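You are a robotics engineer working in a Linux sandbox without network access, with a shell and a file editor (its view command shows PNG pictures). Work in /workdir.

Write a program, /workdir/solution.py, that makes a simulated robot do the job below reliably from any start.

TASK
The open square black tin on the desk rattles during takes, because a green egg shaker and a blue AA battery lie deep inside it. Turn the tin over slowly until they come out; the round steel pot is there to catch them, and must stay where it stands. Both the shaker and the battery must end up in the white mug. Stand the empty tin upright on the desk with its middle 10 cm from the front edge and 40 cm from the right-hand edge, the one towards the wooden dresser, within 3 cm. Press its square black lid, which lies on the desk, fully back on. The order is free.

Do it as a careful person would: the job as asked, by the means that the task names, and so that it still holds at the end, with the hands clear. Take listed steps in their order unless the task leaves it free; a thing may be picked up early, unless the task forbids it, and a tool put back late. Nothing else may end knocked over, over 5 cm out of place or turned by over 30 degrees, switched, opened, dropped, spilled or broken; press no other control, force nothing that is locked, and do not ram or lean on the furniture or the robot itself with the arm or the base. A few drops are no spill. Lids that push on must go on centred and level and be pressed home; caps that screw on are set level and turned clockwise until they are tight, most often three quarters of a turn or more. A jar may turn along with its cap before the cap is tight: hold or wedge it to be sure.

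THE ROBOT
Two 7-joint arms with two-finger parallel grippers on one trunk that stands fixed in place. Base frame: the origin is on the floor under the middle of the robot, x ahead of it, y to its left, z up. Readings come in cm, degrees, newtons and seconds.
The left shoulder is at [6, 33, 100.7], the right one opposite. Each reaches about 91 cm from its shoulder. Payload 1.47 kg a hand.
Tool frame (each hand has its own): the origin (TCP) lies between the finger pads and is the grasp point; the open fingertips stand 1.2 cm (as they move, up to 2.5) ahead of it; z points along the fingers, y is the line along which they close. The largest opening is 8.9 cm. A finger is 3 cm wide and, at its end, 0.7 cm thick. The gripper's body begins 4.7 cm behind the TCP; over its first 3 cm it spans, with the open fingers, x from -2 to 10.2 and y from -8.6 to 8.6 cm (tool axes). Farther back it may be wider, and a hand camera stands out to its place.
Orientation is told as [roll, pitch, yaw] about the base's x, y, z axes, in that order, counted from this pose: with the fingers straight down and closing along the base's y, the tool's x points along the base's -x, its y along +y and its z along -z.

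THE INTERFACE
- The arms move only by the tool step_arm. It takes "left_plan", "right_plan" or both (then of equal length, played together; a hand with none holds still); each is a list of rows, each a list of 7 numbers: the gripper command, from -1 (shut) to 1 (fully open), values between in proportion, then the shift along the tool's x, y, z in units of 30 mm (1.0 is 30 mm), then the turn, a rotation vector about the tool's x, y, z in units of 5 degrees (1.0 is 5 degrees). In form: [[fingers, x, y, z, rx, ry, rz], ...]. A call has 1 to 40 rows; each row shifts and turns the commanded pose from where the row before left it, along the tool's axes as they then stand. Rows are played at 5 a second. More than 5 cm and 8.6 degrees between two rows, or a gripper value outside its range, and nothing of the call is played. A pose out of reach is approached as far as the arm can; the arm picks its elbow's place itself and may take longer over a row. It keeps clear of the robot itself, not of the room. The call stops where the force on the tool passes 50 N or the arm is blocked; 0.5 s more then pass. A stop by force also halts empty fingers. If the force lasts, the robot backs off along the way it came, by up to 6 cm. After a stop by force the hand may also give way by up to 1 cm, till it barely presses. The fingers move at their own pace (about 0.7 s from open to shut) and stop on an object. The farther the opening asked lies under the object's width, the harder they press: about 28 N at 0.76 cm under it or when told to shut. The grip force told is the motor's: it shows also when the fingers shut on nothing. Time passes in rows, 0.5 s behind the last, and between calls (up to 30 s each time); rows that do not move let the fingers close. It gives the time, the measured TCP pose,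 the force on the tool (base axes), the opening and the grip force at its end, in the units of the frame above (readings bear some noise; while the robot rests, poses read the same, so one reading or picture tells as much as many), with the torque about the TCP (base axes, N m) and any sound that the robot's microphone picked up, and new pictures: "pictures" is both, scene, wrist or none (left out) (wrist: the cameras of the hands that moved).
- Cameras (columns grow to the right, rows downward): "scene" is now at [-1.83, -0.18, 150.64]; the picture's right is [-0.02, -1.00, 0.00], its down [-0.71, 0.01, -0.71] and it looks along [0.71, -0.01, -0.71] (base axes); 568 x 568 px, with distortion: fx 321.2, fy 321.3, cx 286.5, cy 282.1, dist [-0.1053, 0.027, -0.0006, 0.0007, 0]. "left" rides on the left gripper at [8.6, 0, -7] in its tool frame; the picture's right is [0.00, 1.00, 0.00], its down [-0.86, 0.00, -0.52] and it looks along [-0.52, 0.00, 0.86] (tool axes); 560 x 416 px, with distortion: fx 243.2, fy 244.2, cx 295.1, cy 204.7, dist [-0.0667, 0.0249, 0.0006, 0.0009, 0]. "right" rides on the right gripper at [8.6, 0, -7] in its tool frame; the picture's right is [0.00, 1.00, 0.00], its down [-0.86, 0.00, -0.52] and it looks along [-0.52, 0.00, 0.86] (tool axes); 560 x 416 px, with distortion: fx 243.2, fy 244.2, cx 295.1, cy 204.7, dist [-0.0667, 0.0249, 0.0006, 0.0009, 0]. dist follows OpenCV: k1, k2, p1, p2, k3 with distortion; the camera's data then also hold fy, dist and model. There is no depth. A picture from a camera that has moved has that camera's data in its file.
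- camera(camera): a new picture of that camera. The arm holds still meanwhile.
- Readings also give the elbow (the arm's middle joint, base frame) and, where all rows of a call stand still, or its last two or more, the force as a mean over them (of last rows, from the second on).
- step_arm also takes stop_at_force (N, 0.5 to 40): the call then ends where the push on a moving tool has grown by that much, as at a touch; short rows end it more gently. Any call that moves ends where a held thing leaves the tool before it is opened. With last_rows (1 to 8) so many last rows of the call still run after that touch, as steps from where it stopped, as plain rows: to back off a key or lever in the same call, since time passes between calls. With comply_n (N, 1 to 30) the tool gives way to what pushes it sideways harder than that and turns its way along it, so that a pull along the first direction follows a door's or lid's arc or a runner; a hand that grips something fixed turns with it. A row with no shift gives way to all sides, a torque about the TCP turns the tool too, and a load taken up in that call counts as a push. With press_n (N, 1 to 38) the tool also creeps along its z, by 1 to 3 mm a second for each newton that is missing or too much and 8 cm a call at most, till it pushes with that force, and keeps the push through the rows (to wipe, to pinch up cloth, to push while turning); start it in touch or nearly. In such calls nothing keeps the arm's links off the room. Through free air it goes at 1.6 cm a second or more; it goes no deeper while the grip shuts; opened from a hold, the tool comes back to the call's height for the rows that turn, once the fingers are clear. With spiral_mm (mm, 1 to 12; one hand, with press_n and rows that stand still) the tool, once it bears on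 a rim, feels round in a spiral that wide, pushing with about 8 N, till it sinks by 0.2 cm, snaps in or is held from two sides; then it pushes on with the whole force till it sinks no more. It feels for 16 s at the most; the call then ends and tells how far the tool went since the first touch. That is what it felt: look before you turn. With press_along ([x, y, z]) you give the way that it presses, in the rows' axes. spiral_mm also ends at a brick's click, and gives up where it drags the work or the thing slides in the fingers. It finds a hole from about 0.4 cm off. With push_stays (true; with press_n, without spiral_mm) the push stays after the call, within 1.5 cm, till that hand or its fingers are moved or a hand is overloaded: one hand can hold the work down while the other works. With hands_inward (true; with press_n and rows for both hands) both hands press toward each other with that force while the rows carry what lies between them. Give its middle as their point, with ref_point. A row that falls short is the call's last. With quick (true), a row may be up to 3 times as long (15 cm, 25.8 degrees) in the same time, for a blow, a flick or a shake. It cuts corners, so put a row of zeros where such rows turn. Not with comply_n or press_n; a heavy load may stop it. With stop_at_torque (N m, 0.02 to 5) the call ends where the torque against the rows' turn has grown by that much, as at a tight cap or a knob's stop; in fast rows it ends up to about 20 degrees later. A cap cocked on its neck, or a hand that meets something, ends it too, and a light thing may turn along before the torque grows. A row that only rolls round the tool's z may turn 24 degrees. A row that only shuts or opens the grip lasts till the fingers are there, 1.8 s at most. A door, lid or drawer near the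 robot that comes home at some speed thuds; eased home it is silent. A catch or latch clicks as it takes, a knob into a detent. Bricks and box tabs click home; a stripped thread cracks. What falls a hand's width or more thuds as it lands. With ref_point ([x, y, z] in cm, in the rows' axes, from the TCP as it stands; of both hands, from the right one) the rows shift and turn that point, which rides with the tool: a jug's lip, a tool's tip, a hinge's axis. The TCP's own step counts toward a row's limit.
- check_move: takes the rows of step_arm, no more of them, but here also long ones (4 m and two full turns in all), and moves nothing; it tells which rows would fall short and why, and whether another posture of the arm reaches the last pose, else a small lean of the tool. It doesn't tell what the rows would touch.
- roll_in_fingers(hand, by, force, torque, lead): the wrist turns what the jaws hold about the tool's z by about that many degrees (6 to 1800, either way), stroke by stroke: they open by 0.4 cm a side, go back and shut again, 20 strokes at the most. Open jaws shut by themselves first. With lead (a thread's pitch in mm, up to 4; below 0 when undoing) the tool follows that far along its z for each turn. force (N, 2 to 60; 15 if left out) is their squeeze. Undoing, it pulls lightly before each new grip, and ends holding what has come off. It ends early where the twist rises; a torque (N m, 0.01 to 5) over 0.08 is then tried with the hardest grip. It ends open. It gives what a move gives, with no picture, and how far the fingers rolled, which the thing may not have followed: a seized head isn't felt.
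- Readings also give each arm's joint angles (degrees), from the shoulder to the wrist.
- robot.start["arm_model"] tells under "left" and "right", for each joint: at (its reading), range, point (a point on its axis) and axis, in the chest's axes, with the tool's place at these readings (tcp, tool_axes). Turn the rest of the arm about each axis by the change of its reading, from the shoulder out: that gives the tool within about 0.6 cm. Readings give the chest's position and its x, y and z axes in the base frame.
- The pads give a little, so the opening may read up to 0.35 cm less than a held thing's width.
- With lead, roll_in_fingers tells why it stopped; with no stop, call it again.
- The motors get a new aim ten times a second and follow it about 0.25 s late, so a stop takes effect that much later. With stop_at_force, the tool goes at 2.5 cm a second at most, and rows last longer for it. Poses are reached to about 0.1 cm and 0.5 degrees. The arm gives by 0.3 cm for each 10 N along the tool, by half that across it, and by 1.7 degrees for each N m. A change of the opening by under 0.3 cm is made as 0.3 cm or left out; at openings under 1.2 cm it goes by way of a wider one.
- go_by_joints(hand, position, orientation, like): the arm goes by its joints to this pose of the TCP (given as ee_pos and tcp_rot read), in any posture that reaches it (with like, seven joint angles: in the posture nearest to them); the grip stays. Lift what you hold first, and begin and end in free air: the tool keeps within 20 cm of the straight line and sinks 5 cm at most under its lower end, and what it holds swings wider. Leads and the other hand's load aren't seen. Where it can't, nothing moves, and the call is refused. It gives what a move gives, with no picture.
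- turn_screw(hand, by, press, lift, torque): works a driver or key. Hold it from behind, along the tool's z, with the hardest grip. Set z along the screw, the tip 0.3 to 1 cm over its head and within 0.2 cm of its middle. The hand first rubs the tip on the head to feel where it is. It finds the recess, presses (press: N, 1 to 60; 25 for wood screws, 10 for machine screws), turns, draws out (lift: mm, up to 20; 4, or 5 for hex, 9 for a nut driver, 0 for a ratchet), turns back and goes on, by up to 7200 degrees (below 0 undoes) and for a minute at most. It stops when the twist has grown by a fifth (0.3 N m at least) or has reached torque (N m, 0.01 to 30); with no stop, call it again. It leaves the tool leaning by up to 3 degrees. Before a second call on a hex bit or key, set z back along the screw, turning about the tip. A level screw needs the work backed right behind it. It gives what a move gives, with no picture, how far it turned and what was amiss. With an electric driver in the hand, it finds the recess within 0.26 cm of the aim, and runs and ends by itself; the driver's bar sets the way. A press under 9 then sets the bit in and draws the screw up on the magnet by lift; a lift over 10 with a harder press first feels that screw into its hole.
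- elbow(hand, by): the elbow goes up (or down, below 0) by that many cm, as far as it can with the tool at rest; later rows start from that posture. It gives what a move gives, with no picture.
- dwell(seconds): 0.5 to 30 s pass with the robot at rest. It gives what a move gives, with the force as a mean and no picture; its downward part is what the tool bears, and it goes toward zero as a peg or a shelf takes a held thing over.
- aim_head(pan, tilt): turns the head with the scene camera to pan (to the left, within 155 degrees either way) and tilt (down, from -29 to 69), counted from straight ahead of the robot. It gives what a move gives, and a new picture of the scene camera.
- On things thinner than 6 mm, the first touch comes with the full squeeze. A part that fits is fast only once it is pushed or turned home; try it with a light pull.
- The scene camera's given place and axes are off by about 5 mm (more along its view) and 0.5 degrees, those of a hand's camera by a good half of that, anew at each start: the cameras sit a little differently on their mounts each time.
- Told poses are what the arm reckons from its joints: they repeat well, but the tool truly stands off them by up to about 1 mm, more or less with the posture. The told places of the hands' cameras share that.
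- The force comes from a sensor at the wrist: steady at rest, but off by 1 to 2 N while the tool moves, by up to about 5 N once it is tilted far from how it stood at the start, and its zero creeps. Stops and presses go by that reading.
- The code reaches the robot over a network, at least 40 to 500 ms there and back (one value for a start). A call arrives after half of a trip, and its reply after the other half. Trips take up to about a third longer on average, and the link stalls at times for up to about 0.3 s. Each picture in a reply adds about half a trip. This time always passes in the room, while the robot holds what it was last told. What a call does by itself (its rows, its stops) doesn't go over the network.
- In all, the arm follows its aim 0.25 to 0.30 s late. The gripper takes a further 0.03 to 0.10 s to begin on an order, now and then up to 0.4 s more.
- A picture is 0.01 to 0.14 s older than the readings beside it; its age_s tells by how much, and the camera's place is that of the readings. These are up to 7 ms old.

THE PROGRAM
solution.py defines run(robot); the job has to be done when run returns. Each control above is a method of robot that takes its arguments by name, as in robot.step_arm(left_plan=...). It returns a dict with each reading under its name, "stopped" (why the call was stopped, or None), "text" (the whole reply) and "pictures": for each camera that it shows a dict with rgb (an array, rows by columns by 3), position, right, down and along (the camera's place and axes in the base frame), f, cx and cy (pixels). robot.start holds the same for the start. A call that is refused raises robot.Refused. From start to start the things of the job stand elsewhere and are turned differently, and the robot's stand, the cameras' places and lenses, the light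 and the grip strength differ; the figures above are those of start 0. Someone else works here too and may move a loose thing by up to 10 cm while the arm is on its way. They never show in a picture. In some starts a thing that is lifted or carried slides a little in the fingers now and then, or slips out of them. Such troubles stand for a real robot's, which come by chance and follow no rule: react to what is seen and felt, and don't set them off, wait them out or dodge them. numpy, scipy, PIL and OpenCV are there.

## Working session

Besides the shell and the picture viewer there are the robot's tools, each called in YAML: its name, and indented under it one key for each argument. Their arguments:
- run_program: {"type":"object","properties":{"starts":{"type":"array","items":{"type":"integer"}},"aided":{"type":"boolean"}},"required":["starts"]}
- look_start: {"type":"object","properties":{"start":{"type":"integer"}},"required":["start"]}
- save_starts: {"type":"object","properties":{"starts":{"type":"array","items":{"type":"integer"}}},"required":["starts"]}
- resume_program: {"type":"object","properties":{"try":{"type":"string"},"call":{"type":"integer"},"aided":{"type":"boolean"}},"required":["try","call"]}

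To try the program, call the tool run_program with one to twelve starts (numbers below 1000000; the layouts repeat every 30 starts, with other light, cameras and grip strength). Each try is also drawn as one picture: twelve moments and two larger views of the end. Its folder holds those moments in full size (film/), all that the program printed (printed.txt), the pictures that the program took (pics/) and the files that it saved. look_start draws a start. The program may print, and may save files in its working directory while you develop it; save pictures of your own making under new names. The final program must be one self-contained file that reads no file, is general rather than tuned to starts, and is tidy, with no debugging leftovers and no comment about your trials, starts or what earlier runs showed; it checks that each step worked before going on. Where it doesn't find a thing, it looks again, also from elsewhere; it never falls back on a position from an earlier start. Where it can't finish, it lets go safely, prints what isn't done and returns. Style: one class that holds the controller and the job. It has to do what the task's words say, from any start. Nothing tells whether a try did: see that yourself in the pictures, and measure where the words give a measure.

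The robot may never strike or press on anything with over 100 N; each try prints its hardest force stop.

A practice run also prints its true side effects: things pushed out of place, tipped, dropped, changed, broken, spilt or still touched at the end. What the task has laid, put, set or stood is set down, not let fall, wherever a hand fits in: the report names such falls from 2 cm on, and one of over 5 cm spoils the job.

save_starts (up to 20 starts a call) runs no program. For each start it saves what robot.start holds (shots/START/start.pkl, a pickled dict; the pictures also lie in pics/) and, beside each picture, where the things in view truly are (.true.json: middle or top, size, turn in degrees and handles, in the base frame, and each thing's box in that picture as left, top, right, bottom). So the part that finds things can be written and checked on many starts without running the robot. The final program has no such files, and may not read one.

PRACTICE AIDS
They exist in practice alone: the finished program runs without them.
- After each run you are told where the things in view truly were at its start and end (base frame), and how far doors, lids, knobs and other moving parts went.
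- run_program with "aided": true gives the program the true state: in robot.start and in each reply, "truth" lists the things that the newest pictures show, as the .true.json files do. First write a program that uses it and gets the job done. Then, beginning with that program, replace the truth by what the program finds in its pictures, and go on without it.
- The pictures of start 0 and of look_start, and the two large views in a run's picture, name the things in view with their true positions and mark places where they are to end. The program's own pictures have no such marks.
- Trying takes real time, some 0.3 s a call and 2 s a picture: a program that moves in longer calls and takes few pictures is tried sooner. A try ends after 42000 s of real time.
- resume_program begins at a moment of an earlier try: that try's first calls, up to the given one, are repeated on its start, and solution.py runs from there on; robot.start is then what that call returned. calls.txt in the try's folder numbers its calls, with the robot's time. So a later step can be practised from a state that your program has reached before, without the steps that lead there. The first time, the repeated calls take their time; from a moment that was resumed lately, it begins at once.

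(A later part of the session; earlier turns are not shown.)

run_program:
  starts: [6,10,13,14,15,16]
  aided: true

```text
start 6: the program ran to its end; ended at 481 s after 247 calls; force stops 0; side effects: none; picture: runs/019_start6/film.png
truly, at the start (base frame, cm): tea tin middle [72.0, -12.0, 81.6], turned -90.0 degrees; cleaning tank middle [69.2, 4.0, 79.8], turned -163.0 degrees; mug middle [66.5, 18.7, 80.7], turned 9.0 degrees; acoustic guitar d string tuning peg middle [47.9, -40.3, 112.4], turned to 0.0 degrees (shut -720.0, open 720.0); acoustic guitar a string tuning peg middle [46.9, -39.9, 108.4], turned to 0.0 degrees (shut -720.0, open 720.0); acoustic guitar low e tuning peg middle [46.0, -39.4, 104.5], turned to 0.0 degrees (shut -720.0, open 720.0); acoustic guitar g string tuning peg middle [43.5, -50.8, 112.3], turned to -0.0 degrees (shut -720.0, open 720.0); acoustic guitar b string tuning peg middle [42.5, -50.4, 108.4], turned to -0.0 degrees (shut -720.0, open 720.0); acoustic guitar high e tuning peg middle [41.6, -49.9, 104.4], turned to -0.0 degrees (shut -720.0, open 720.0)
truly, at the end (base frame, cm): tea tin middle [71.0, -8.1, 81.6], turned -91.0 degrees; cleaning tank middle [69.2, 4.0, 79.8], turned -163.0 degrees; desk top top [69.5, 8.5, 76.0], turned -90.0 degrees; mug middle [66.3, 18.7, 80.7], turned 8.0 degrees; aa cell middle [65.1, 19.9, 79.5], turned 161.0 degrees; acoustic guitar low e tuning peg middle [46.0, -39.4, 104.5], turned to 0.0 degrees (shut -720.0, open 720.0); acoustic guitar a string tuning peg middle [46.9, -39.9, 108.4], turned to 0.0 degrees (shut -720.0, open 720.0); acoustic guitar d string tuning peg middle [47.9, -40.3, 112.4], turned to 0.0 degrees (shut -720.0, open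 720.0); lid middle [71.0, -8.1, 86.7], turned -91.0 degrees; acoustic guitar high e tuning peg middle [41.6, -49.9, 104.4], turned to -0.0 degrees (shut -720.0, open 720.0); acoustic guitar b string tuning peg middle [42.5, -50.4, 108.4], turned to -0.0 degrees (shut -720.0, open 720.0); acoustic guitar g string tuning peg middle [43.5, -50.8, 112.3], turned to -0.0 degrees (shut -720.0, open 720.0)
truly, parts that move: acoustic guitar d string tuning peg turns from -720 (shut) to 720 (open) degrees: 0 at the start, 0 to 0 on the way, 0 at the end; acoustic guitar a string tuning peg turns from -720 (shut) to 720 (open) degrees: 0 at the start, 0 to 0 on the way, 0 at the end; acoustic guitar low e tuning peg turns from -720 (shut) to 720 (open) degrees: 0 at the start, 0 to 0 on the way, 0 at the end; acoustic guitar g string tuning peg turns from -720 (shut) to 720 (open) degrees: -0 at the start, -0 to -0 on the way, -0 at the end; acoustic guitar b string tuning peg turns from -720 (shut) to 720 (open) degrees: -0 at the start, -0 to -0 on the way, -0 at the end; acoustic guitar high e tuning peg turns from -720 (shut) to 720 (open) degrees: -0 at the start, -0 to -0 on the way, -0 at the end; fader controller play button slides from 0 (shut) to 2 (open) mm: -0 at the start, -0 to -0 on the way, -0 at the end; fader controller record button slides from 0 (shut) to 2 (open) mm: -0 at the start, -0 to -0 on the way, -0 at the end
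[47] heard: thud
[145] MOVED tea tin [72.0, -12.0, 81.6] -90.0 -> [73.7, -10.0, 81.7] -88.0 1 seen 144
[146] MOVED tea tin [73.7, -10.0, 81.7] -88.0 -> [76.2, -6.8, 81.6] -92.0 0 seen 145
Trouble: the tin is no longer where it was.
Trouble: the lid did not meet the tin.
Done.

start 10: the program ran to its end; ended at 331 s after 183 calls; force stops 0; side effects: none; picture: runs/019_start10/film.png
truly, at the start (base frame, cm): tea tin middle [72.0, -7.0, 81.6], turned -90.0 degrees; cleaning tank middle [67.7, 11.6, 79.8], turned -65.0 degrees; desk top top [69.5, 13.5, 76.0], turned -90.0 degrees; mug middle [69.0, 30.2, 80.7], turned -90.0 degrees; acoustic guitar a string tuning peg middle [46.9, -34.9, 108.4], turned to 0.0 degrees (shut -720.0, open 720.0); acoustic guitar d string tuning peg middle [47.9, -35.3, 112.4], turned to 0.0 degrees (shut -720.0, open 720.0); acoustic guitar low e tuning peg middle [46.0, -34.4, 104.5], turned to 0.0 degrees (shut -720.0, open 720.0); acoustic guitar b string tuning peg middle [42.5, -45.4, 108.4], turned to -0.0 degrees (shut -720.0, open 720.0); acoustic guitar g string tuning peg middle [43.5, -45.8, 112.3], turned to -0.0 degrees (shut -720.0, open 720.0); acoustic guitar high e tuning peg middle [41.6, -44.9, 104.4], turned to -0.0 degrees (shut -720.0, open 720.0)
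truly, at the end (base frame, cm): tea tin middle [71.3, -3.1, 81.6], turned -91.0 degrees; cleaning tank middle [67.7, 11.6, 79.8], turned -65.0 degrees; desk top top [69.5, 13.5, 76.0], turned -90.0 degrees; mug middle [69.0, 30.3, 80.7], turned -91.0 degrees; aa cell middle [70.0, 31.7, 81.1], turned 128.0 degrees; acoustic guitar low e tuning peg middle [46.0, -34.4, 104.5], turned to 0.0 degrees (shut -720.0, open 720.0); acoustic guitar a string tuning peg middle [46.9, -34.9, 108.4], turned to 0.0 degrees (shut -720.0, open 720.0); acoustic guitar d string tuning peg middle [47.9, -35.3, 112.4], turned to 0.0 degrees (shut -720.0, open 720.0); lid middle [71.3, -3.1, 86.7], turned -90.0 degrees; acoustic guitar high e tuning peg middle [41.6, -44.9, 104.4], turned to -0.0 degrees (shut -720.0, open 720.0); acoustic guitar b string tuning peg middle [42.5, -45.4, 108.4], turned to -0.0 degrees (shut -720.0, open 720.0); acoustic guitar g string tuning peg middle [43.5, -45.8, 112.3], turned to -0.0 degrees (shut -720.0, open 720.0)
truly, parts that move: acoustic guitar a string tuning peg turns from -720 (shut) to 720 (open) degrees: 0 at the start, 0 to 0 on the way, 0 at the end; acoustic guitar d string tuning peg turns from -720 (shut) to 720 (open) degrees: 0 at the start, 0 to 0 on the way, 0 at the end; acoustic guitar low e tuning peg turns from -720 (shut) to 720 (open) degrees: 0 at the start, 0 to 0 on the way, 0 at the end; acoustic guitar b string tuning peg turns from -720 (shut) to 720 (open) degrees: -0 at the start, -0 to -0 on the way, -0 at the end; acoustic guitar g string tuning peg turns from -720 (shut) to 720 (open) degrees: -0 at the start, -0 to -0 on the way, -0 at the end; acoustic guitar high e tuning peg turns from -720 (shut) to 720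 (open) degrees: -0 at the start, -0 to -0 on the way, -0 at the end; fader controller new button slides from 0 (shut) to 2 (open) mm: -0 at the start, -0 to -0 on the way, -0 at the end; fader controller play button slides from 0 (shut) to 2 (open) mm: -0 at the start, -0 to -0 on the way, -0 at the end
[48] heard: thud
Done.

start 13: the program ran to its end; ended at 255 s after 148 calls; force stops 0; side effects: none; picture: runs/019_start13/film.png
truly, at the start (base frame, cm): tea tin middle [67.0, -12.0, 81.6], turned -90.0 degrees; cleaning tank middle [63.6, 8.4, 79.8], turned 167.0 degrees; desk top top [64.5, 8.5, 76.0], turned -90.0 degrees; mug middle [61.0, 36.9, 80.7], turned 158.0 degrees; acoustic guitar a string tuning peg middle [41.9, -39.9, 108.4], turned to 0.0 degrees (shut -720.0, open 720.0); acoustic guitar low e tuning peg middle [41.0, -39.4, 104.5], turned to 0.0 degrees (shut -720.0, open 720.0); acoustic guitar d string tuning peg middle [42.9, -40.3, 112.4], turned to 0.0 degrees (shut -720.0, open 720.0); acoustic guitar b string tuning peg middle [37.5, -50.3, 108.4], turned to -0.0 degrees (shut -720.0, open 720.0); acoustic guitar high e tuning peg middle [36.6, -49.9, 104.4], turned to -0.0 degrees (shut -720.0, open 720.0); acoustic guitar g string tuning peg middle [38.5, -50.8, 112.3], turned to -0.0 degrees (shut -720.0, open 720.0)
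truly, at the end (base frame, cm): tea tin middle [67.3, -12.1, 81.6], turned -90.0 degrees; cleaning tank middle [63.6, 8.5, 79.8], turned 167.0 degrees; desk top top [64.5, 8.5, 76.0], turned -90.0 degrees; mug middle [61.1, 36.9, 80.7], turned 159.0 degrees; aa cell middle [66.7, 6.4, 77.1], turned 78.0 degrees; acoustic guitar low e tuning peg middle [41.0, -39.4, 104.5], turned to 0.0 degrees (shut -720.0, open 720.0); acoustic guitar a string tuning peg middle [41.9, -39.9, 108.4], turned to 0.0 degrees (shut -720.0, open 720.0); acoustic guitar d string tuning peg middle [42.9, -40.3, 112.4], turned to 0.0 degrees (shut -720.0, open 720.0); acoustic guitar high e tuning peg middle [36.6, -49.9, 104.4], turned to -0.0 degrees (shut -720.0, open 720.0); acoustic guitar b string tuning peg middle [37.5, -50.3, 108.4], turned to -0.0 degrees (shut -720.0, open 720.0); acoustic guitar g string tuning peg middle [38.5, -50.8, 112.3], turned to -0.0 degrees (shut -720.0, open 720.0); lid middle [68.0, -24.0, 76.9], turned -90.0 degrees
truly, parts that move: acoustic guitar a string tuning peg turns from -720 (shut) to 720 (open) degrees: 0 at the start, 0 to 0 on the way, 0 at the end; acoustic guitar low e tuning peg turns from -720 (shut) to 720 (open) degrees: 0 at the start, 0 to 0 on the way, 0 at the end; acoustic guitar d string tuning peg turns from -720 (shut) to 720 (open) degrees: 0 at the start, 0 to 0 on the way, 0 at the end; acoustic guitar b string tuning peg turns from -720 (shut) to 720 (open) degrees: -0 at the start, -0 to -0 on the way, -0 at the end; acoustic guitar high e tuning peg turns from -720 (shut) to 720 (open) degrees: -0 at the start, -0 to -0 on the way, -0 at the end; acoustic guitar g string tuning peg turns from -720 (shut) to 720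 (open) degrees: -0 at the start, -0 to -0 on the way, -0 at the end; fader controller new button slides from 0 (shut) to 2 (open) mm: -0 at the start, -0 to -0 on the way, -0 at the end; fader controller loop button slides from 0 (shut) to 2 (open) mm: -0 at the start, -0 to -0 on the way, -0 at the end
Trouble: the battery is not in the pot.
Trouble: the battery is not in the pot.
Trouble: the battery is not in the pot.
Trouble: the battery is not in the pot.
Trouble: the battery is not in the pot.
Not done: put the battery in the mug; put the lid on the tin; press the lid home; stand the tin in its place

start 14: the program ran to its end; ended at 451 s after 200 calls; force stops 0; side effects: none; picture: runs/019_start14/film.png
truly, at the start (base frame, cm): tea tin middle [72.0, -7.0, 81.6], turned -90.0 degrees; cleaning tank middle [70.8, 11.4, 79.8], turned 90.0 degrees; mug middle [66.4, 37.7, 80.7], turned -122.0 degrees; acoustic guitar d string tuning peg middle [47.9, -35.3, 112.4], turned to 0.0 degrees (shut -720.0, open 720.0); acoustic guitar a string tuning peg middle [46.9, -34.9, 108.4], turned to 0.0 degrees (shut -720.0, open 720.0); acoustic guitar low e tuning peg middle [46.0, -34.4, 104.5], turned to 0.0 degrees (shut -720.0, open 720.0); acoustic guitar g string tuning peg middle [43.5, -45.8, 112.3], turned to -0.0 degrees (shut -720.0, open 720.0); acoustic guitar b string tuning peg middle [42.5, -45.4, 108.4], turned to -0.0 degrees (shut -720.0, open 720.0); acoustic guitar high e tuning peg middle [41.6, -44.9, 104.4], turned to -0.0 degrees (shut -720.0, open 720.0)
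truly, at the end (base frame, cm): tea tin middle [71.1, -3.0, 81.6], turned -90.0 degrees; cleaning tank middle [70.8, 11.4, 79.8], turned 90.0 degrees; egg shaker middle [67.2, 38.4, 78.6], turned -125.0 degrees; mug middle [66.5, 37.7, 80.7], turned -122.0 degrees; aa cell middle [66.3, 40.5, 82.7], turned -59.0 degrees; acoustic guitar low e tuning peg middle [46.0, -34.4, 104.5], turned to 0.0 degrees (shut -720.0, open 720.0); acoustic guitar a string tuning peg middle [46.9, -34.9, 108.4], turned to 0.0 degrees (shut -720.0, open 720.0); acoustic guitar d string tuning peg middle [47.9, -35.3, 112.4], turned to 0.0 degrees (shut -720.0, open 720.0); lid middle [71.1, -3.0, 86.7], turned -90.0 degrees; acoustic guitar high e tuning peg middle [41.6, -44.9, 104.4], turned to -0.0 degrees (shut -720.0, open 720.0); acoustic guitar b string tuning peg middle [42.5, -45.4, 108.4], turned to -0.0 degrees (shut -720.0, open 720.0)
truly, parts that move: acoustic guitar d string tuning peg turns from -720 (shut) to 720 (open) degrees: 0 at the start, 0 to 0 on the way, 0 at the end; acoustic guitar a string tuning peg turns from -720 (shut) to 720 (open) degrees: 0 at the start, 0 to 0 on the way, 0 at the end; acoustic guitar low e tuning peg turns from -720 (shut) to 720 (open) degrees: 0 at the start, 0 to 0 on the way, 0 at the end; acoustic guitar g string tuning peg turns from -720 (shut) to 720 (open) degrees: -0 at the start, -0 to -0 on the way, -0 at the end; acoustic guitar b string tuning peg turns from -720 (shut) to 720 (open) degrees: -0 at the start, -0 to -0 on the way, -0 at the end; acoustic guitar high e tuning peg turns from -720 (shut) to 720 (open) degrees: -0 at the start, -0 to -0 on the way, -0 at the end; fader controller new button slides from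 0 (shut) to 2 (open) mm: -0 at the start, -0 to -0 on the way, -0 at the end; fader controller play button slides from 0 (shut) to 2 (open) mm: -0 at the start, -0 to -0 on the way, -0 at the end
Trouble: the lid did not meet the tin.
Done.

start 15: the program ran to its end; ended at 463 s after 205 calls; force stops 0; side effects: none; picture: runs/019_start15/film.png
truly, at the start (base frame, cm): tea tin middle [67.0, -7.0, 81.6], turned -90.0 degrees; cleaning tank middle [63.6, 14.7, 79.8], turned 171.0 degrees; desk top top [64.5, 13.5, 76.0], turned -90.0 degrees; mug middle [59.7, 40.4, 80.7], turned -81.0 degrees; acoustic guitar d string tuning peg middle [42.9, -35.3, 112.4], turned to 0.0 degrees (shut -720.0, open 720.0); acoustic guitar a string tuning peg middle [41.9, -34.9, 108.4], turned to 0.0 degrees (shut -720.0, open 720.0); acoustic guitar low e tuning peg middle [41.0, -34.4, 104.5], turned to 0.0 degrees (shut -720.0, open 720.0); acoustic guitar g string tuning peg middle [38.5, -45.8, 112.3], turned to -0.0 degrees (shut -720.0, open 720.0); acoustic guitar b string tuning peg middle [37.5, -45.3, 108.4], turned to -0.0 degrees (shut -720.0, open 720.0); acoustic guitar high e tuning peg middle [36.6, -44.9, 104.4], turned to -0.0 degrees (shut -720.0, open 720.0)
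truly, at the end (base frame, cm): tea tin middle [66.3, -3.2, 81.6], turned -89.0 degrees; cleaning tank middle [63.6, 14.8, 79.8], turned 171.0 degrees; mug middle [59.6, 40.5, 80.7], turned -82.0 degrees; aa cell middle [59.7, 40.9, 77.4], turned -168.0 degrees; acoustic guitar low e tuning peg middle [41.0, -34.4, 104.5], turned to 0.0 degrees (shut -720.0, open 720.0); acoustic guitar a string tuning peg middle [41.9, -34.9, 108.4], turned to 0.0 degrees (shut -720.0, open 720.0); acoustic guitar d string tuning peg middle [42.9, -35.3, 112.4], turned to 0.0 degrees (shut -720.0, open 720.0); lid middle [66.3, -3.2, 86.7], turned -90.0 degrees; acoustic guitar high e tuning peg middle [36.6, -44.9, 104.4], turned to -0.0 degrees (shut -720.0, open 720.0); acoustic guitar b string tuning peg middle [37.5, -45.3, 108.4], turned to -0.0 degrees (shut -720.0, open 720.0); acoustic guitar g string tuning peg middle [38.5, -45.8, 112.3], turned to -0.0 degrees (shut -720.0, open 720.0); fader controller play button middle [81.1, -4.0, 79.8], slid to -0.0 (shut 0.0, open 0.2); fader controller rewind button middle [81.8, -0.6, 79.9], slid to -0.0 (shut 0.0, open 0.2)
truly, parts that move: acoustic guitar d string tuning peg turns from -720 (shut) to 720 (open) degrees: 0 at the start, 0 to 0 on the way, 0 at the end; acoustic guitar a string tuning peg turns from -720 (shut) to 720 (open) degrees: 0 at the start, 0 to 0 on the way, 0 at the end; acoustic guitar low e tuning peg turns from -720 (shut) to 720 (open) degrees: 0 at the start, 0 to 0 on the way, 0 at the end; acoustic guitar g string tuning peg turns from -720 (shut) to 720 (open) degrees: -0 at the start, -0 to -0 on the way, -0 at the end; acoustic guitar b string tuning peg turns from -720 (shut) to 720 (open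) degrees: -0 at the start, -0 to -0 on the way, -0 at the end; acoustic guitar high e tuning peg turns from -720 (shut) to 720 (open) degrees: -0 at the start, -0 to -0 on the way, -0 at the end; fader controller new button slides from 0 (shut) to 2 (open) mm: -0 at the start, -0 to -0 on the way, -0 at the end; keys fader slides from 0 (shut) to 100 (open) mm: 50 at the start, 50 to 50 on the way, 50 at the end
Trouble: the tin is no longer where it was.
Done.

start 16: the program ran to its end; ended at 479 s after 229 calls; force stops 0; side effects: none; picture: runs/019_start16/film.png
truly, at the start (base frame, cm): tea tin middle [67.0, -17.0, 81.6], turned -90.0 degrees; cleaning tank middle [63.9, 1.2, 79.8], turned -158.0 degrees; desk top top [64.5, 3.5, 76.0], turned -90.0 degrees; mug middle [61.9, 36.6, 80.7], turned 94.0 degrees; acoustic guitar d string tuning peg middle [42.9, -45.3, 112.4], turned to 0.0 degrees (shut -720.0, open 720.0); acoustic guitar a string tuning peg middle [41.9, -44.9, 108.4], turned to 0.0 degrees (shut -720.0, open 720.0); acoustic guitar low e tuning peg middle [41.0, -44.4, 104.5], turned to 0.0 degrees (shut -720.0, open 720.0); acoustic guitar g string tuning peg middle [38.5, -55.8, 112.3], turned to -0.0 degrees (shut -720.0, open 720.0); acoustic guitar b string tuning peg middle [37.5, -55.3, 108.4], turned to -0.0 degrees (shut -720.0, open 720.0); acoustic guitar high e tuning peg middle [36.6, -54.9, 104.4], turned to -0.0 degrees (shut -720.0, open 720.0)
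truly, at the end (base frame, cm): tea tin middle [66.6, -12.3, 81.6], turned -90.0 degrees; cleaning tank middle [63.9, 1.3, 79.8], turned -158.0 degrees; mug middle [62.0, 36.2, 80.7], turned 92.0 degrees; aa cell middle [62.6, 35.2, 81.3], turned 99.0 degrees; acoustic guitar low e tuning peg middle [41.0, -44.4, 104.5], turned to 0.0 degrees (shut -720.0, open 720.0); acoustic guitar a string tuning peg middle [41.9, -44.9, 108.4], turned to 0.0 degrees (shut -720.0, open 720.0); acoustic guitar d string tuning peg middle [42.9, -45.3, 112.4], turned to 0.0 degrees (shut -720.0, open 720.0); lid middle [66.6, -12.3, 86.7], turned -90.0 degrees; acoustic guitar high e tuning peg middle [36.6, -54.9, 104.4], turned to -0.0 degrees (shut -720.0, open 720.0); acoustic guitar b string tuning peg middle [37.5, -55.3, 108.4], turned to -0.0 degrees (shut -720.0, open 720.0); acoustic guitar g string tuning peg middle [38.5, -55.8, 112.3], turned to -0.0 degrees (shut -720.0, open 720.0)
truly, parts that move: acoustic guitar d string tuning peg turns from -720 (shut) to 720 (open) degrees: 0 at the start, 0 to 0 on the way, 0 at the end; acoustic guitar a string tuning peg turns from -720 (shut) to 720 (open) degrees: 0 at the start, 0 to 0 on the way, 0 at the end; acoustic guitar low e tuning peg turns from -720 (shut) to 720 (open) degrees: 0 at the start, 0 to 0 on the way, 0 at the end; acoustic guitar g string tuning peg turns from -720 (shut) to 720 (open) degrees: -0 at the start, -0 to -0 on the way, -0 at the end; acoustic guitar b string tuning peg turns from -720 (shut) to 720 (open) degrees: -0 at the start, -0 to -0 on the way, -0 at the end; acoustic guitar high e tuning peg turns from -720 (shut) to 720 (open) degrees: -0 at the start, -0 to -0 on the way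, -0 at the end; fader controller new button slides from 0 (shut) to 2 (open) mm: -0 at the start, -0 to -0 on the way, -0 at the end; fader controller loop button slides from 0 (shut) to 2 (open) mm: -0 at the start, -0 to -0 on the way, -0 at the end
Trouble: the lid did not go over the rim.
Trouble: the lid did not go over the rim.
Done.
```

```bash
cd /workdir && wc -l main.py && sed -n 1,330p main.py
```

```text
980 main.py
"""Pour a tin out into a pot, move its contents to a mug, then place and close the tin.

Lengths are in cm, angles in degrees and forces in N, all in the robot's base frame.
"""
import itertools

import cv2
import numpy as np
from scipy import ndimage, optimize
from scipy.spatial.transform import Rotation

DESK = 76.0
TIN_TOP, TIN_WIDTH = DESK + 11.3, 7.4
LID_TOP, LID_WIDTH = DESK + 1.8, 8.2
CLOSED_TOP = TIN_TOP + 0.3
POT_TOP, POT_FLOOR, POT_INSIDE = DESK + 7.6, DESK + 0.35, 5.9
MUG_TOP = DESK + 9.5
RADIUS = {'shaker': 2.15, 'battery': 0.71}
# Opening, most and least depth of the fingertips past the middle, and how askew the fingers may close.
GRASPS = {'shaker': (5.0, 0.8, 0.3, 18), 'battery': (2.0, 0.5, 0.1, 0)}
SQUARE_GRIPS = {'tin': (TIN_WIDTH, TIN_TOP - 1.3), 'lid': (LID_WIDTH, LID_TOP + 0.45),
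                'closed tin': (LID_WIDTH, CLOSED_TOP - 0.4)}
ENDS = {'shaker': (0.0, 1.1), 'battery': (-1.8, 1.8)}
GOAL_FROM_FRONT, GOAL_FROM_RIGHT = 10.0, 40.0

# Height of each thing's top outline, and its contours as (half length, half width, corner radius).
OUTLINES = {
    'pot': (POT_TOP, [(6.18, 6.18, 6.18)]),
    'mug': (MUG_TOP, [(3.87, 3.87, 3.87)]),
    'tin': (TIN_TOP, [(3.63, 3.63, 1.45)]),
    'lid': (LID_TOP, [(3.75, 3.75, 1.5), (3.25, 3.25, 1.05)]),
    'closed tin': (CLOSED_TOP, [(3.75, 3.75, 1.5), (3.25, 3.25, 1.05)]),
}
FOOT = {'pot': 6.2, 'mug': 3.9, 'tin': 3.7, 'lid': 3.8, 'closed tin': 3.8}
SURE = {'pot': 0.5, 'mug': 0.5, 'tin': 0.55, 'lid': 0.36, 'closed tin': 0.36}

OPEN = 8.9
SHOULDER = {'left': np.array([6.0, 33.0, 100.7]), 'right': np.array([6.0, -33.0, 100.7])}
CAMERA = np.array([8.6, 0.0, -7.0])
UP = np.array([0.0, 0.0, 1.0])
TRAVEL = TIN_TOP + 6.5
SWAP_PLACE = np.array([54.0, -12.0, 100.0])
POURING_POSTURE = [10, -10, 22, 144, -129, 42, 148]
REACHING_POSTURE = [70, 0, -42, 117, 0, 52, 28]


class Trouble(Exception):
    """A step did not work."""


def turn(axis, degrees):
    if isinstance(axis, str):
        axis = np.eye(3)['xyz'.index(axis)]
    axis = np.asarray(axis, float)
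    return Rotation.from_rotvec(axis / np.linalg.norm(axis) * np.radians(degrees)).as_matrix()


def fingers_down(yaw, forward=0.0):
    """Tool axes with the fingers down; at yaw 180 the camera is on the far side and `forward` raises it."""
    return turn('z', yaw) @ turn('y', forward) @ np.diag([-1.0, 1.0, -1.0])


def wrap(angle, period):
    return (angle + period / 2) % period - period / 2


def heading(degrees):
    return np.array([np.cos(np.radians(degrees)), np.sin(np.radians(degrees))])


def bearing(vector):
    return np.degrees(np.arctan2(vector[1], vector[0]))


def spin(points, degrees):
    c, s = heading(degrees)
    return points @ np.array([[c, s], [-s, c]])


def project(view, points):
    d = np.asarray(points, float) - view['position']
    depth = np.maximum(d @ view['along'], 1e-3)
    x, y = d @ view['right'] / depth, d @ view['down'] / depth
    k1, k2, p1, p2, k3 = view['dist']
    r = np.minimum(x * x + y * y, 4.0)
    s = 1 + r * (k1 + r * (k2 + r * k3))
    u = x * s + 2 * p1 * x * y + p2 * (r + 2 * x * x)
    v = y * s + p1 * (r + 2 * y * y) + 2 * p2 * x * y
    return np.stack([view['f'] * u + view['cx'], view['fy'] * v + view['cy']], -1)


def flatten(view, z, centre, half, cell):
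    """The picture as it falls on a level plane: colours, where it is seen, and each cell's x, y."""
    ticks = [c + cell * np.arange(-round(h / cell), round(h / cell) + 1)
             for c, h in zip(centre, np.broadcast_to(half, 2))]
    grid = np.stack(np.meshgrid(*ticks, indexing='ij'), -1)
    uv = project(view, np.dstack([grid, np.full(grid.shape[:2], z)])).astype(np.float32)
    seen = ((uv > 2) & (uv < np.array(view['rgb'].shape[1::-1]) - 3)).all(-1)
    image = cv2.remap(view['rgb'].astype(np.float32), uv[..., 0], uv[..., 1], cv2.INTER_CUBIC,
                      borderMode=cv2.BORDER_REPLICATE)
    return np.maximum(image, 0), seen, grid


def edge_field(image, seen, spread):
    """Edge directions as doubled angles, of length near 1 wherever an edge stands out of the grain."""
    a, b = np.gradient(cv2.GaussianBlur(np.sqrt(image + 8), (0, 0), 0.9), axis=(0, 1))
    power = (a * a + b * b).sum(-1)
    grain = 3 * np.median(power[seen]) + 1e-6 if seen.any() else 1.0
    field = np.dstack([(a * a - b * b).sum(-1), (2 * a * b).sum(-1)]) * (seen / (power + grain))[..., None]
    return cv2.GaussianBlur(field.astype(np.float32), (0, 0), spread)


def contour(rings, count=96):
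    """Evenly spaced points of rounded rectangles, and the angles of their normals."""
    t = np.linspace(0, 2 * np.pi, 721) + 1e-4
    way = np.stack([np.cos(t), np.sin(t)], -1)
    points, normals = [], []
    for a, b, r in rings:
        ring = np.sign(way) * [a - r, b - r] + r * way
        run = np.r_[0, np.cumsum(np.linalg.norm(np.diff(ring, axis=0), axis=1))]
        at = (np.arange(count) + 0.5) / count * run[-1]
        points.append(np.stack([np.interp(at, run, ring[:, k]) for k in (0, 1)], -1))
        normals.append(np.interp(at, run, t))
    return np.concatenate(points), np.concatenate(normals)


def match_everywhere(field, shape, yaws, cell):
    """How well the shape lies on the edges, for each yaw and cell."""
    points, normals = shape
    half = int(np.linalg.norm(points, axis=1).max() / cell) + 2
    scores = []
    for yaw in yaws:
        cells = tuple(np.rint(spin(points, yaw) / cell).astype(int).T + half)
        score = 0
        for k, part in enumerate((np.cos, np.sin)):
            kernel = np.zeros((2 * half + 1,) * 2, np.float32)
            np.add.at(kernel, cells, part(2 * (normals + np.radians(yaw))) / len(normals))
            score = score + cv2.filter2D(field[..., k].copy(), -1, kernel, borderType=cv2.BORDER_CONSTANT)
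        scores.append(score)
    return np.array(scores)


def match_finely(view, z, shape, place, free_size=False):
    """Refine (x, y, yaw), and if asked the size, of a shape on a level plane; gives score and those four."""
    points, normals = shape
    cell = 0.06
    image, seen, grid = flatten(view, z, place[:2], np.linalg.norm(points, axis=1).max() + 2, cell)
    best = np.r_[place[:3], 1.0]

    def misfit(p):
        at = ((spin(points, p[2]) * (p[3] if free_size else 1) + p[:2] - grid[0, 0]) / cell).T
        angle = 2 * (normals + np.radians(p[2]))
        return -np.mean(sum(ndimage.map_coordinates(field[..., k], at, order=1) * part(angle)
                            for k, part in enumerate((np.cos, np.sin))))

    for spread in (4.0, 1.8):
        field = edge_field(image, seen, spread)
        simplex = best + np.r_[np.zeros((1, 4)), np.diag([0.15, 0.15, 2, 0.02])]
        best = optimize.minimize(misfit, best, method='Nelder-Mead',
                                 options=dict(initial_simplex=simplex, xatol=0.004, fatol=1e-4)).x
    return -misfit(best), best


def cylinder_match(view, field, middles, axes, half_length=2.48, radius=0.7):
    """How well the outlines of cylinders lie on a picture's edges."""
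    sight = middles - view['position']
    side = np.cross(axes, sight)
    length = np.linalg.norm(side, axis=1, keepdims=True) + 1e-9
    side /= length
    lengthwise = length[:, 0] / np.linalg.norm(sight, axis=1)
    outward = np.cross(side, axes) * np.where((axes * sight).sum(1, keepdims=True) < 0, 1, -1)
    marks = [(middles + t * axes + k * radius * side, axes, lengthwise)
             for t in np.linspace(-2.2, 2.2, 8) for k in (-1, 1)]
    for end, (c, s) in itertools.product((-1, 1), map(heading, (-40, 0, 40))):
        marks.append((middles + end * half_length * axes + radius * (s * side + c * end * outward),
                      c * side - s * end * outward, np.full(len(axes), 0.8)))
    points, tangents, weights = map(np.array, zip(*marks))
    at = project(view, points)
    du, dv = np.moveaxis(project(view, points + 0.05 * tangents) - at, -1, 0)
    angle = 2 * np.arctan2(-dv, du)
    agree = sum(ndimage.map_coordinates(field[..., k], [at[..., 1], at[..., 0]], order=1) * part(angle)
                for k, part in enumerate((np.cos, np.sin)))
    return (agree * weights).sum(0) / (weights.sum(0) + 1)


def finger_tip(gap):
    """How far the fingertips stand ahead of the TCP at this opening."""
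    return float(np.interp(gap, [0, 3, 4.3, 6, 7.4, 8.9], [2.48, 2.5, 2.38, 2.15, 1.8, 1.25]))


def hand_points(gap):
    """Points on the outside of the gripper and its camera, in the tool frame."""
    def link(ys, zs):
        return [np.interp(gap, [0, 1.4, 3, 4.3, 6, 7.4, 8.9], v) for v in (ys, zs)]

    pad, tip = gap / 2, finger_tip(gap)
    knuckle = tip - 4.55
    linkage = [(pad + 1.7, knuckle + 0.4),
               link([3.1, 4.0, 4.7, 5.35, 6.1, 6.9, 7.7], [-3.05, -3.0, -3.15, -3.4, -3.7, -4.15, -4.75]),
               link([5.0, 5.6, 6.3, 6.95, 7.5, 8.1, 8.6], [-3.45, -3.7, -3.95, -4.35, -4.85, -5.5, -6.3]),
               link([5.2, 5.88, 6.6, 7.15, 7.75, 8.2, 8.65], [-3.85, -4.15, -4.55, -4.9, -5.4, -6.0, -6.7]),
               link([5.0, 5.35, 5.45, 5.5, 5.5, 5.5, 5.5], [-5.0, -5.3, -6.0, -6.8, -7.4, -8.0, -8.4])]
    profiles = [([(pad, tip), (pad + 0.7, tip), (pad + 0.7, tip - 3.9)], 1.5),
                ([(pad + 1.35, tip - 0.9), (pad + 1.35, knuckle + 0.6)], 1.1),
                ([(pad + 1.5, knuckle + 0.55), (pad + 1.85, knuckle)], 1.5),
                (linkage, 0.65)]
    points = []
    for corners, half in profiles:
        for a, b in zip(corners, corners[1:]):
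            for y, z in np.linspace(a, b, int(np.hypot(*np.subtract(a, b)) / 0.35) + 2):
                points += [(i * half, j * y, z) for i in (-1, 1) for j in (-1, 1)]
    t = np.linspace(0, 2 * np.pi, 20, endpoint=False)
    box = [np.sign(v) * np.sqrt(np.abs(v)) for v in (np.cos(t), np.sin(t))]
    for z, x, y in ((-4.5, 1.8, 4.2), (-5, 2.2, 4.9), (-5.6, 2.35, 5.25), (-7, 2.5, 5.2), (-9, 2.7, 5.15),
                    (-11, 3.0, 5.0), (-14, 3.2, 4.6)):
        points += list(zip(x * box[0], y * box[1], z + 0 * t))
    mounts = [(5, -9), (5.8, -8), (6.6, -7), (7.4, -6.2), (8.2, -5.5), (9, -4.7), (10.2, -7),
              (-5.5, -7.5), (-4.4, -7.5), (-3.3, -7.5), (-5.5, -11.8)]
    return np.array(points + [(x, y, z) for x, z in mounts for y in (-1.7, 0, 1.7)])


class TinJob:
    def __init__(self, robot):
        self.robot = robot
        self.state = robot.start
        self.opening = {hand: OPEN for hand in SHOULDER}
        self.camera_error = {hand: np.zeros(6) for hand in SHOULDER}
        self.at = {}
        self.front = self.goal = self.gripped = None
        self.snapped = False
        self.margin = 0.05
        self.last_roll = np.zeros(2)

    def note(self, *words):
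        pass

    # ---- moving ----

    def pose(self, hand):
        axes = Rotation.from_euler('xyz', self.state[hand + '_tcp_rot'], degrees=True).as_matrix()
        return np.array(self.state[hand + '_ee_pos'], float), axes @ fingers_down(0)

    def gap(self, hand):
        return self.state[hand + '_finger_gap']

    def off_by(self, hand, p, R):
        here, axes = self.pose(hand)
        return np.linalg.norm(here - p), np.degrees(Rotation.from_matrix(axes.T @ R).magnitude())

    def rows(self, hand, way, step, swing):
        p, R = self.pose(hand)
        fingers = self.opening[hand] / OPEN * 2 - 1
        rows = []
        for target, axes in way:
            shift, spin_by = np.asarray(target) - p, Rotation.from_matrix(R.T @ axes).as_rotvec()
            count = int(max(np.linalg.norm(shift) / step, np.degrees(np.linalg.norm(spin_by)) / swing)) + 1
            for _ in range(count):
                rows.append([float(v) for v in (fingers, *(R.T @ shift / count / 3),
                                                *(np.degrees(spin_by) / count / 5))])
                R = R @ Rotation.from_rotvec(spin_by / count).as_matrix()
            p = p + shift
        return rows

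    def play(self, hand, way, step=3.0, swing=7.0, **options):
        """Send the hand through the poses; gives the reason if it was stopped."""
        rows = self.rows(hand, way, step, swing)
        for first in range(0, len(rows), 40):
            self.state = self.robot.step_arm(**{hand + '_plan': rows[first:first + 40]}, **options)
            self.snapped |= any(line.startswith('heard') and 'snap' in line for line in self.state['text'].split('\n'))
            if self.state['stopped']:
                break
        return self.state['stopped']

    def move(self, hand, *way, within=0.5, **pace):
        """A move through free air, repeated until the hand is there."""
        for attempt in range(4):
            stopped = self.play(hand, way[-1:] if attempt else way, **pace)
            if stopped:
                raise Trouble(f'the {hand} hand was stopped: {stopped}')
            distance, angle = self.off_by(hand, *way[-1])
            if distance < within and angle < 4 * within:
                return
            if distance > 4 or angle > 12:
                break
        if distance > max(within, 0.5) or angle > 4 * max(within, 0.5):
            raise Trouble(f'the {hand} hand did not reach {np.round(way[-1][0], 1)}')

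    def feel(self, hand, p, R, force, step=0.3):
        """Move gently; tells whether something was touched on the way."""
        return bool(self.play(hand, [(p, R)], step=step, stop_at_force=force))

    def shift(self, hand, by, **pace):
        p, R = self.pose(hand)
        self.move(hand, (p + by, R), **pace)

    def grip(self, hand, opening):
        self.opening[hand] = opening
        self.state = self.robot.step_arm(**{hand + '_plan': [[opening / OPEN * 2 - 1] + [0] * 6]})
        return self.gap(hand)

    @staticmethod
    def spare_reach(hand, p, R):
        to_wrist = p - 24.7 * R[:, 2] - SHOULDER[hand]
        along = to_wrist @ R[:, 2]
        return 64.9 - np.hypot(along, np.linalg.norm(to_wrist - along * R[:, 2]) - 7.6)

    def leaned(self, hand, point, R, standoff=(0, 0, 0), spare=1):
        """A pose that has the point at `standoff` in the tool's axes, leaning only as far as the reach needs."""
        away = np.cross(point - SHOULDER[hand], UP)
        for lean in range(0, 45, 3):
            axes = turn(away, lean) @ R
            if self.spare_reach(hand, point - axes @ standoff, axes) > spare:
                break
        return point - axes @ standoff, axes

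    def facing(self, hand, point, yaw, standoff=(0, 0, 0)):
        return self.leaned(hand, point, fingers_down(yaw), standoff, 3)

    def travel(self, hand, p, R, height=TRAVEL, **pace):
        """Up to a safe height, across while turning the way that the wrist allows, and down."""
        here, axes = self.pose(hand)
        middle = 172 if hand == 'left' else -172
        first, last = [wrap(bearing(a[:, 1]) - 90 - middle, 360) for a in (axes, R)]
        start, end = np.r_[here[:2], max(here[2], height)], np.r_[p[:2], max(p[2], height)]
        way = [self.leaned(hand, start, axes)]
        if abs(last - first) > 100:
            for part in (1 / 3, 2 / 3):
                way.append(self.facing(hand, start + part * (end - start), middle + first + part * (last - first)))
        self.move(hand, *way, self.leaned(hand, end, R), (p, R), **pace)
        # The left elbow is kept high, and the right one inward, away from the guitar.
```

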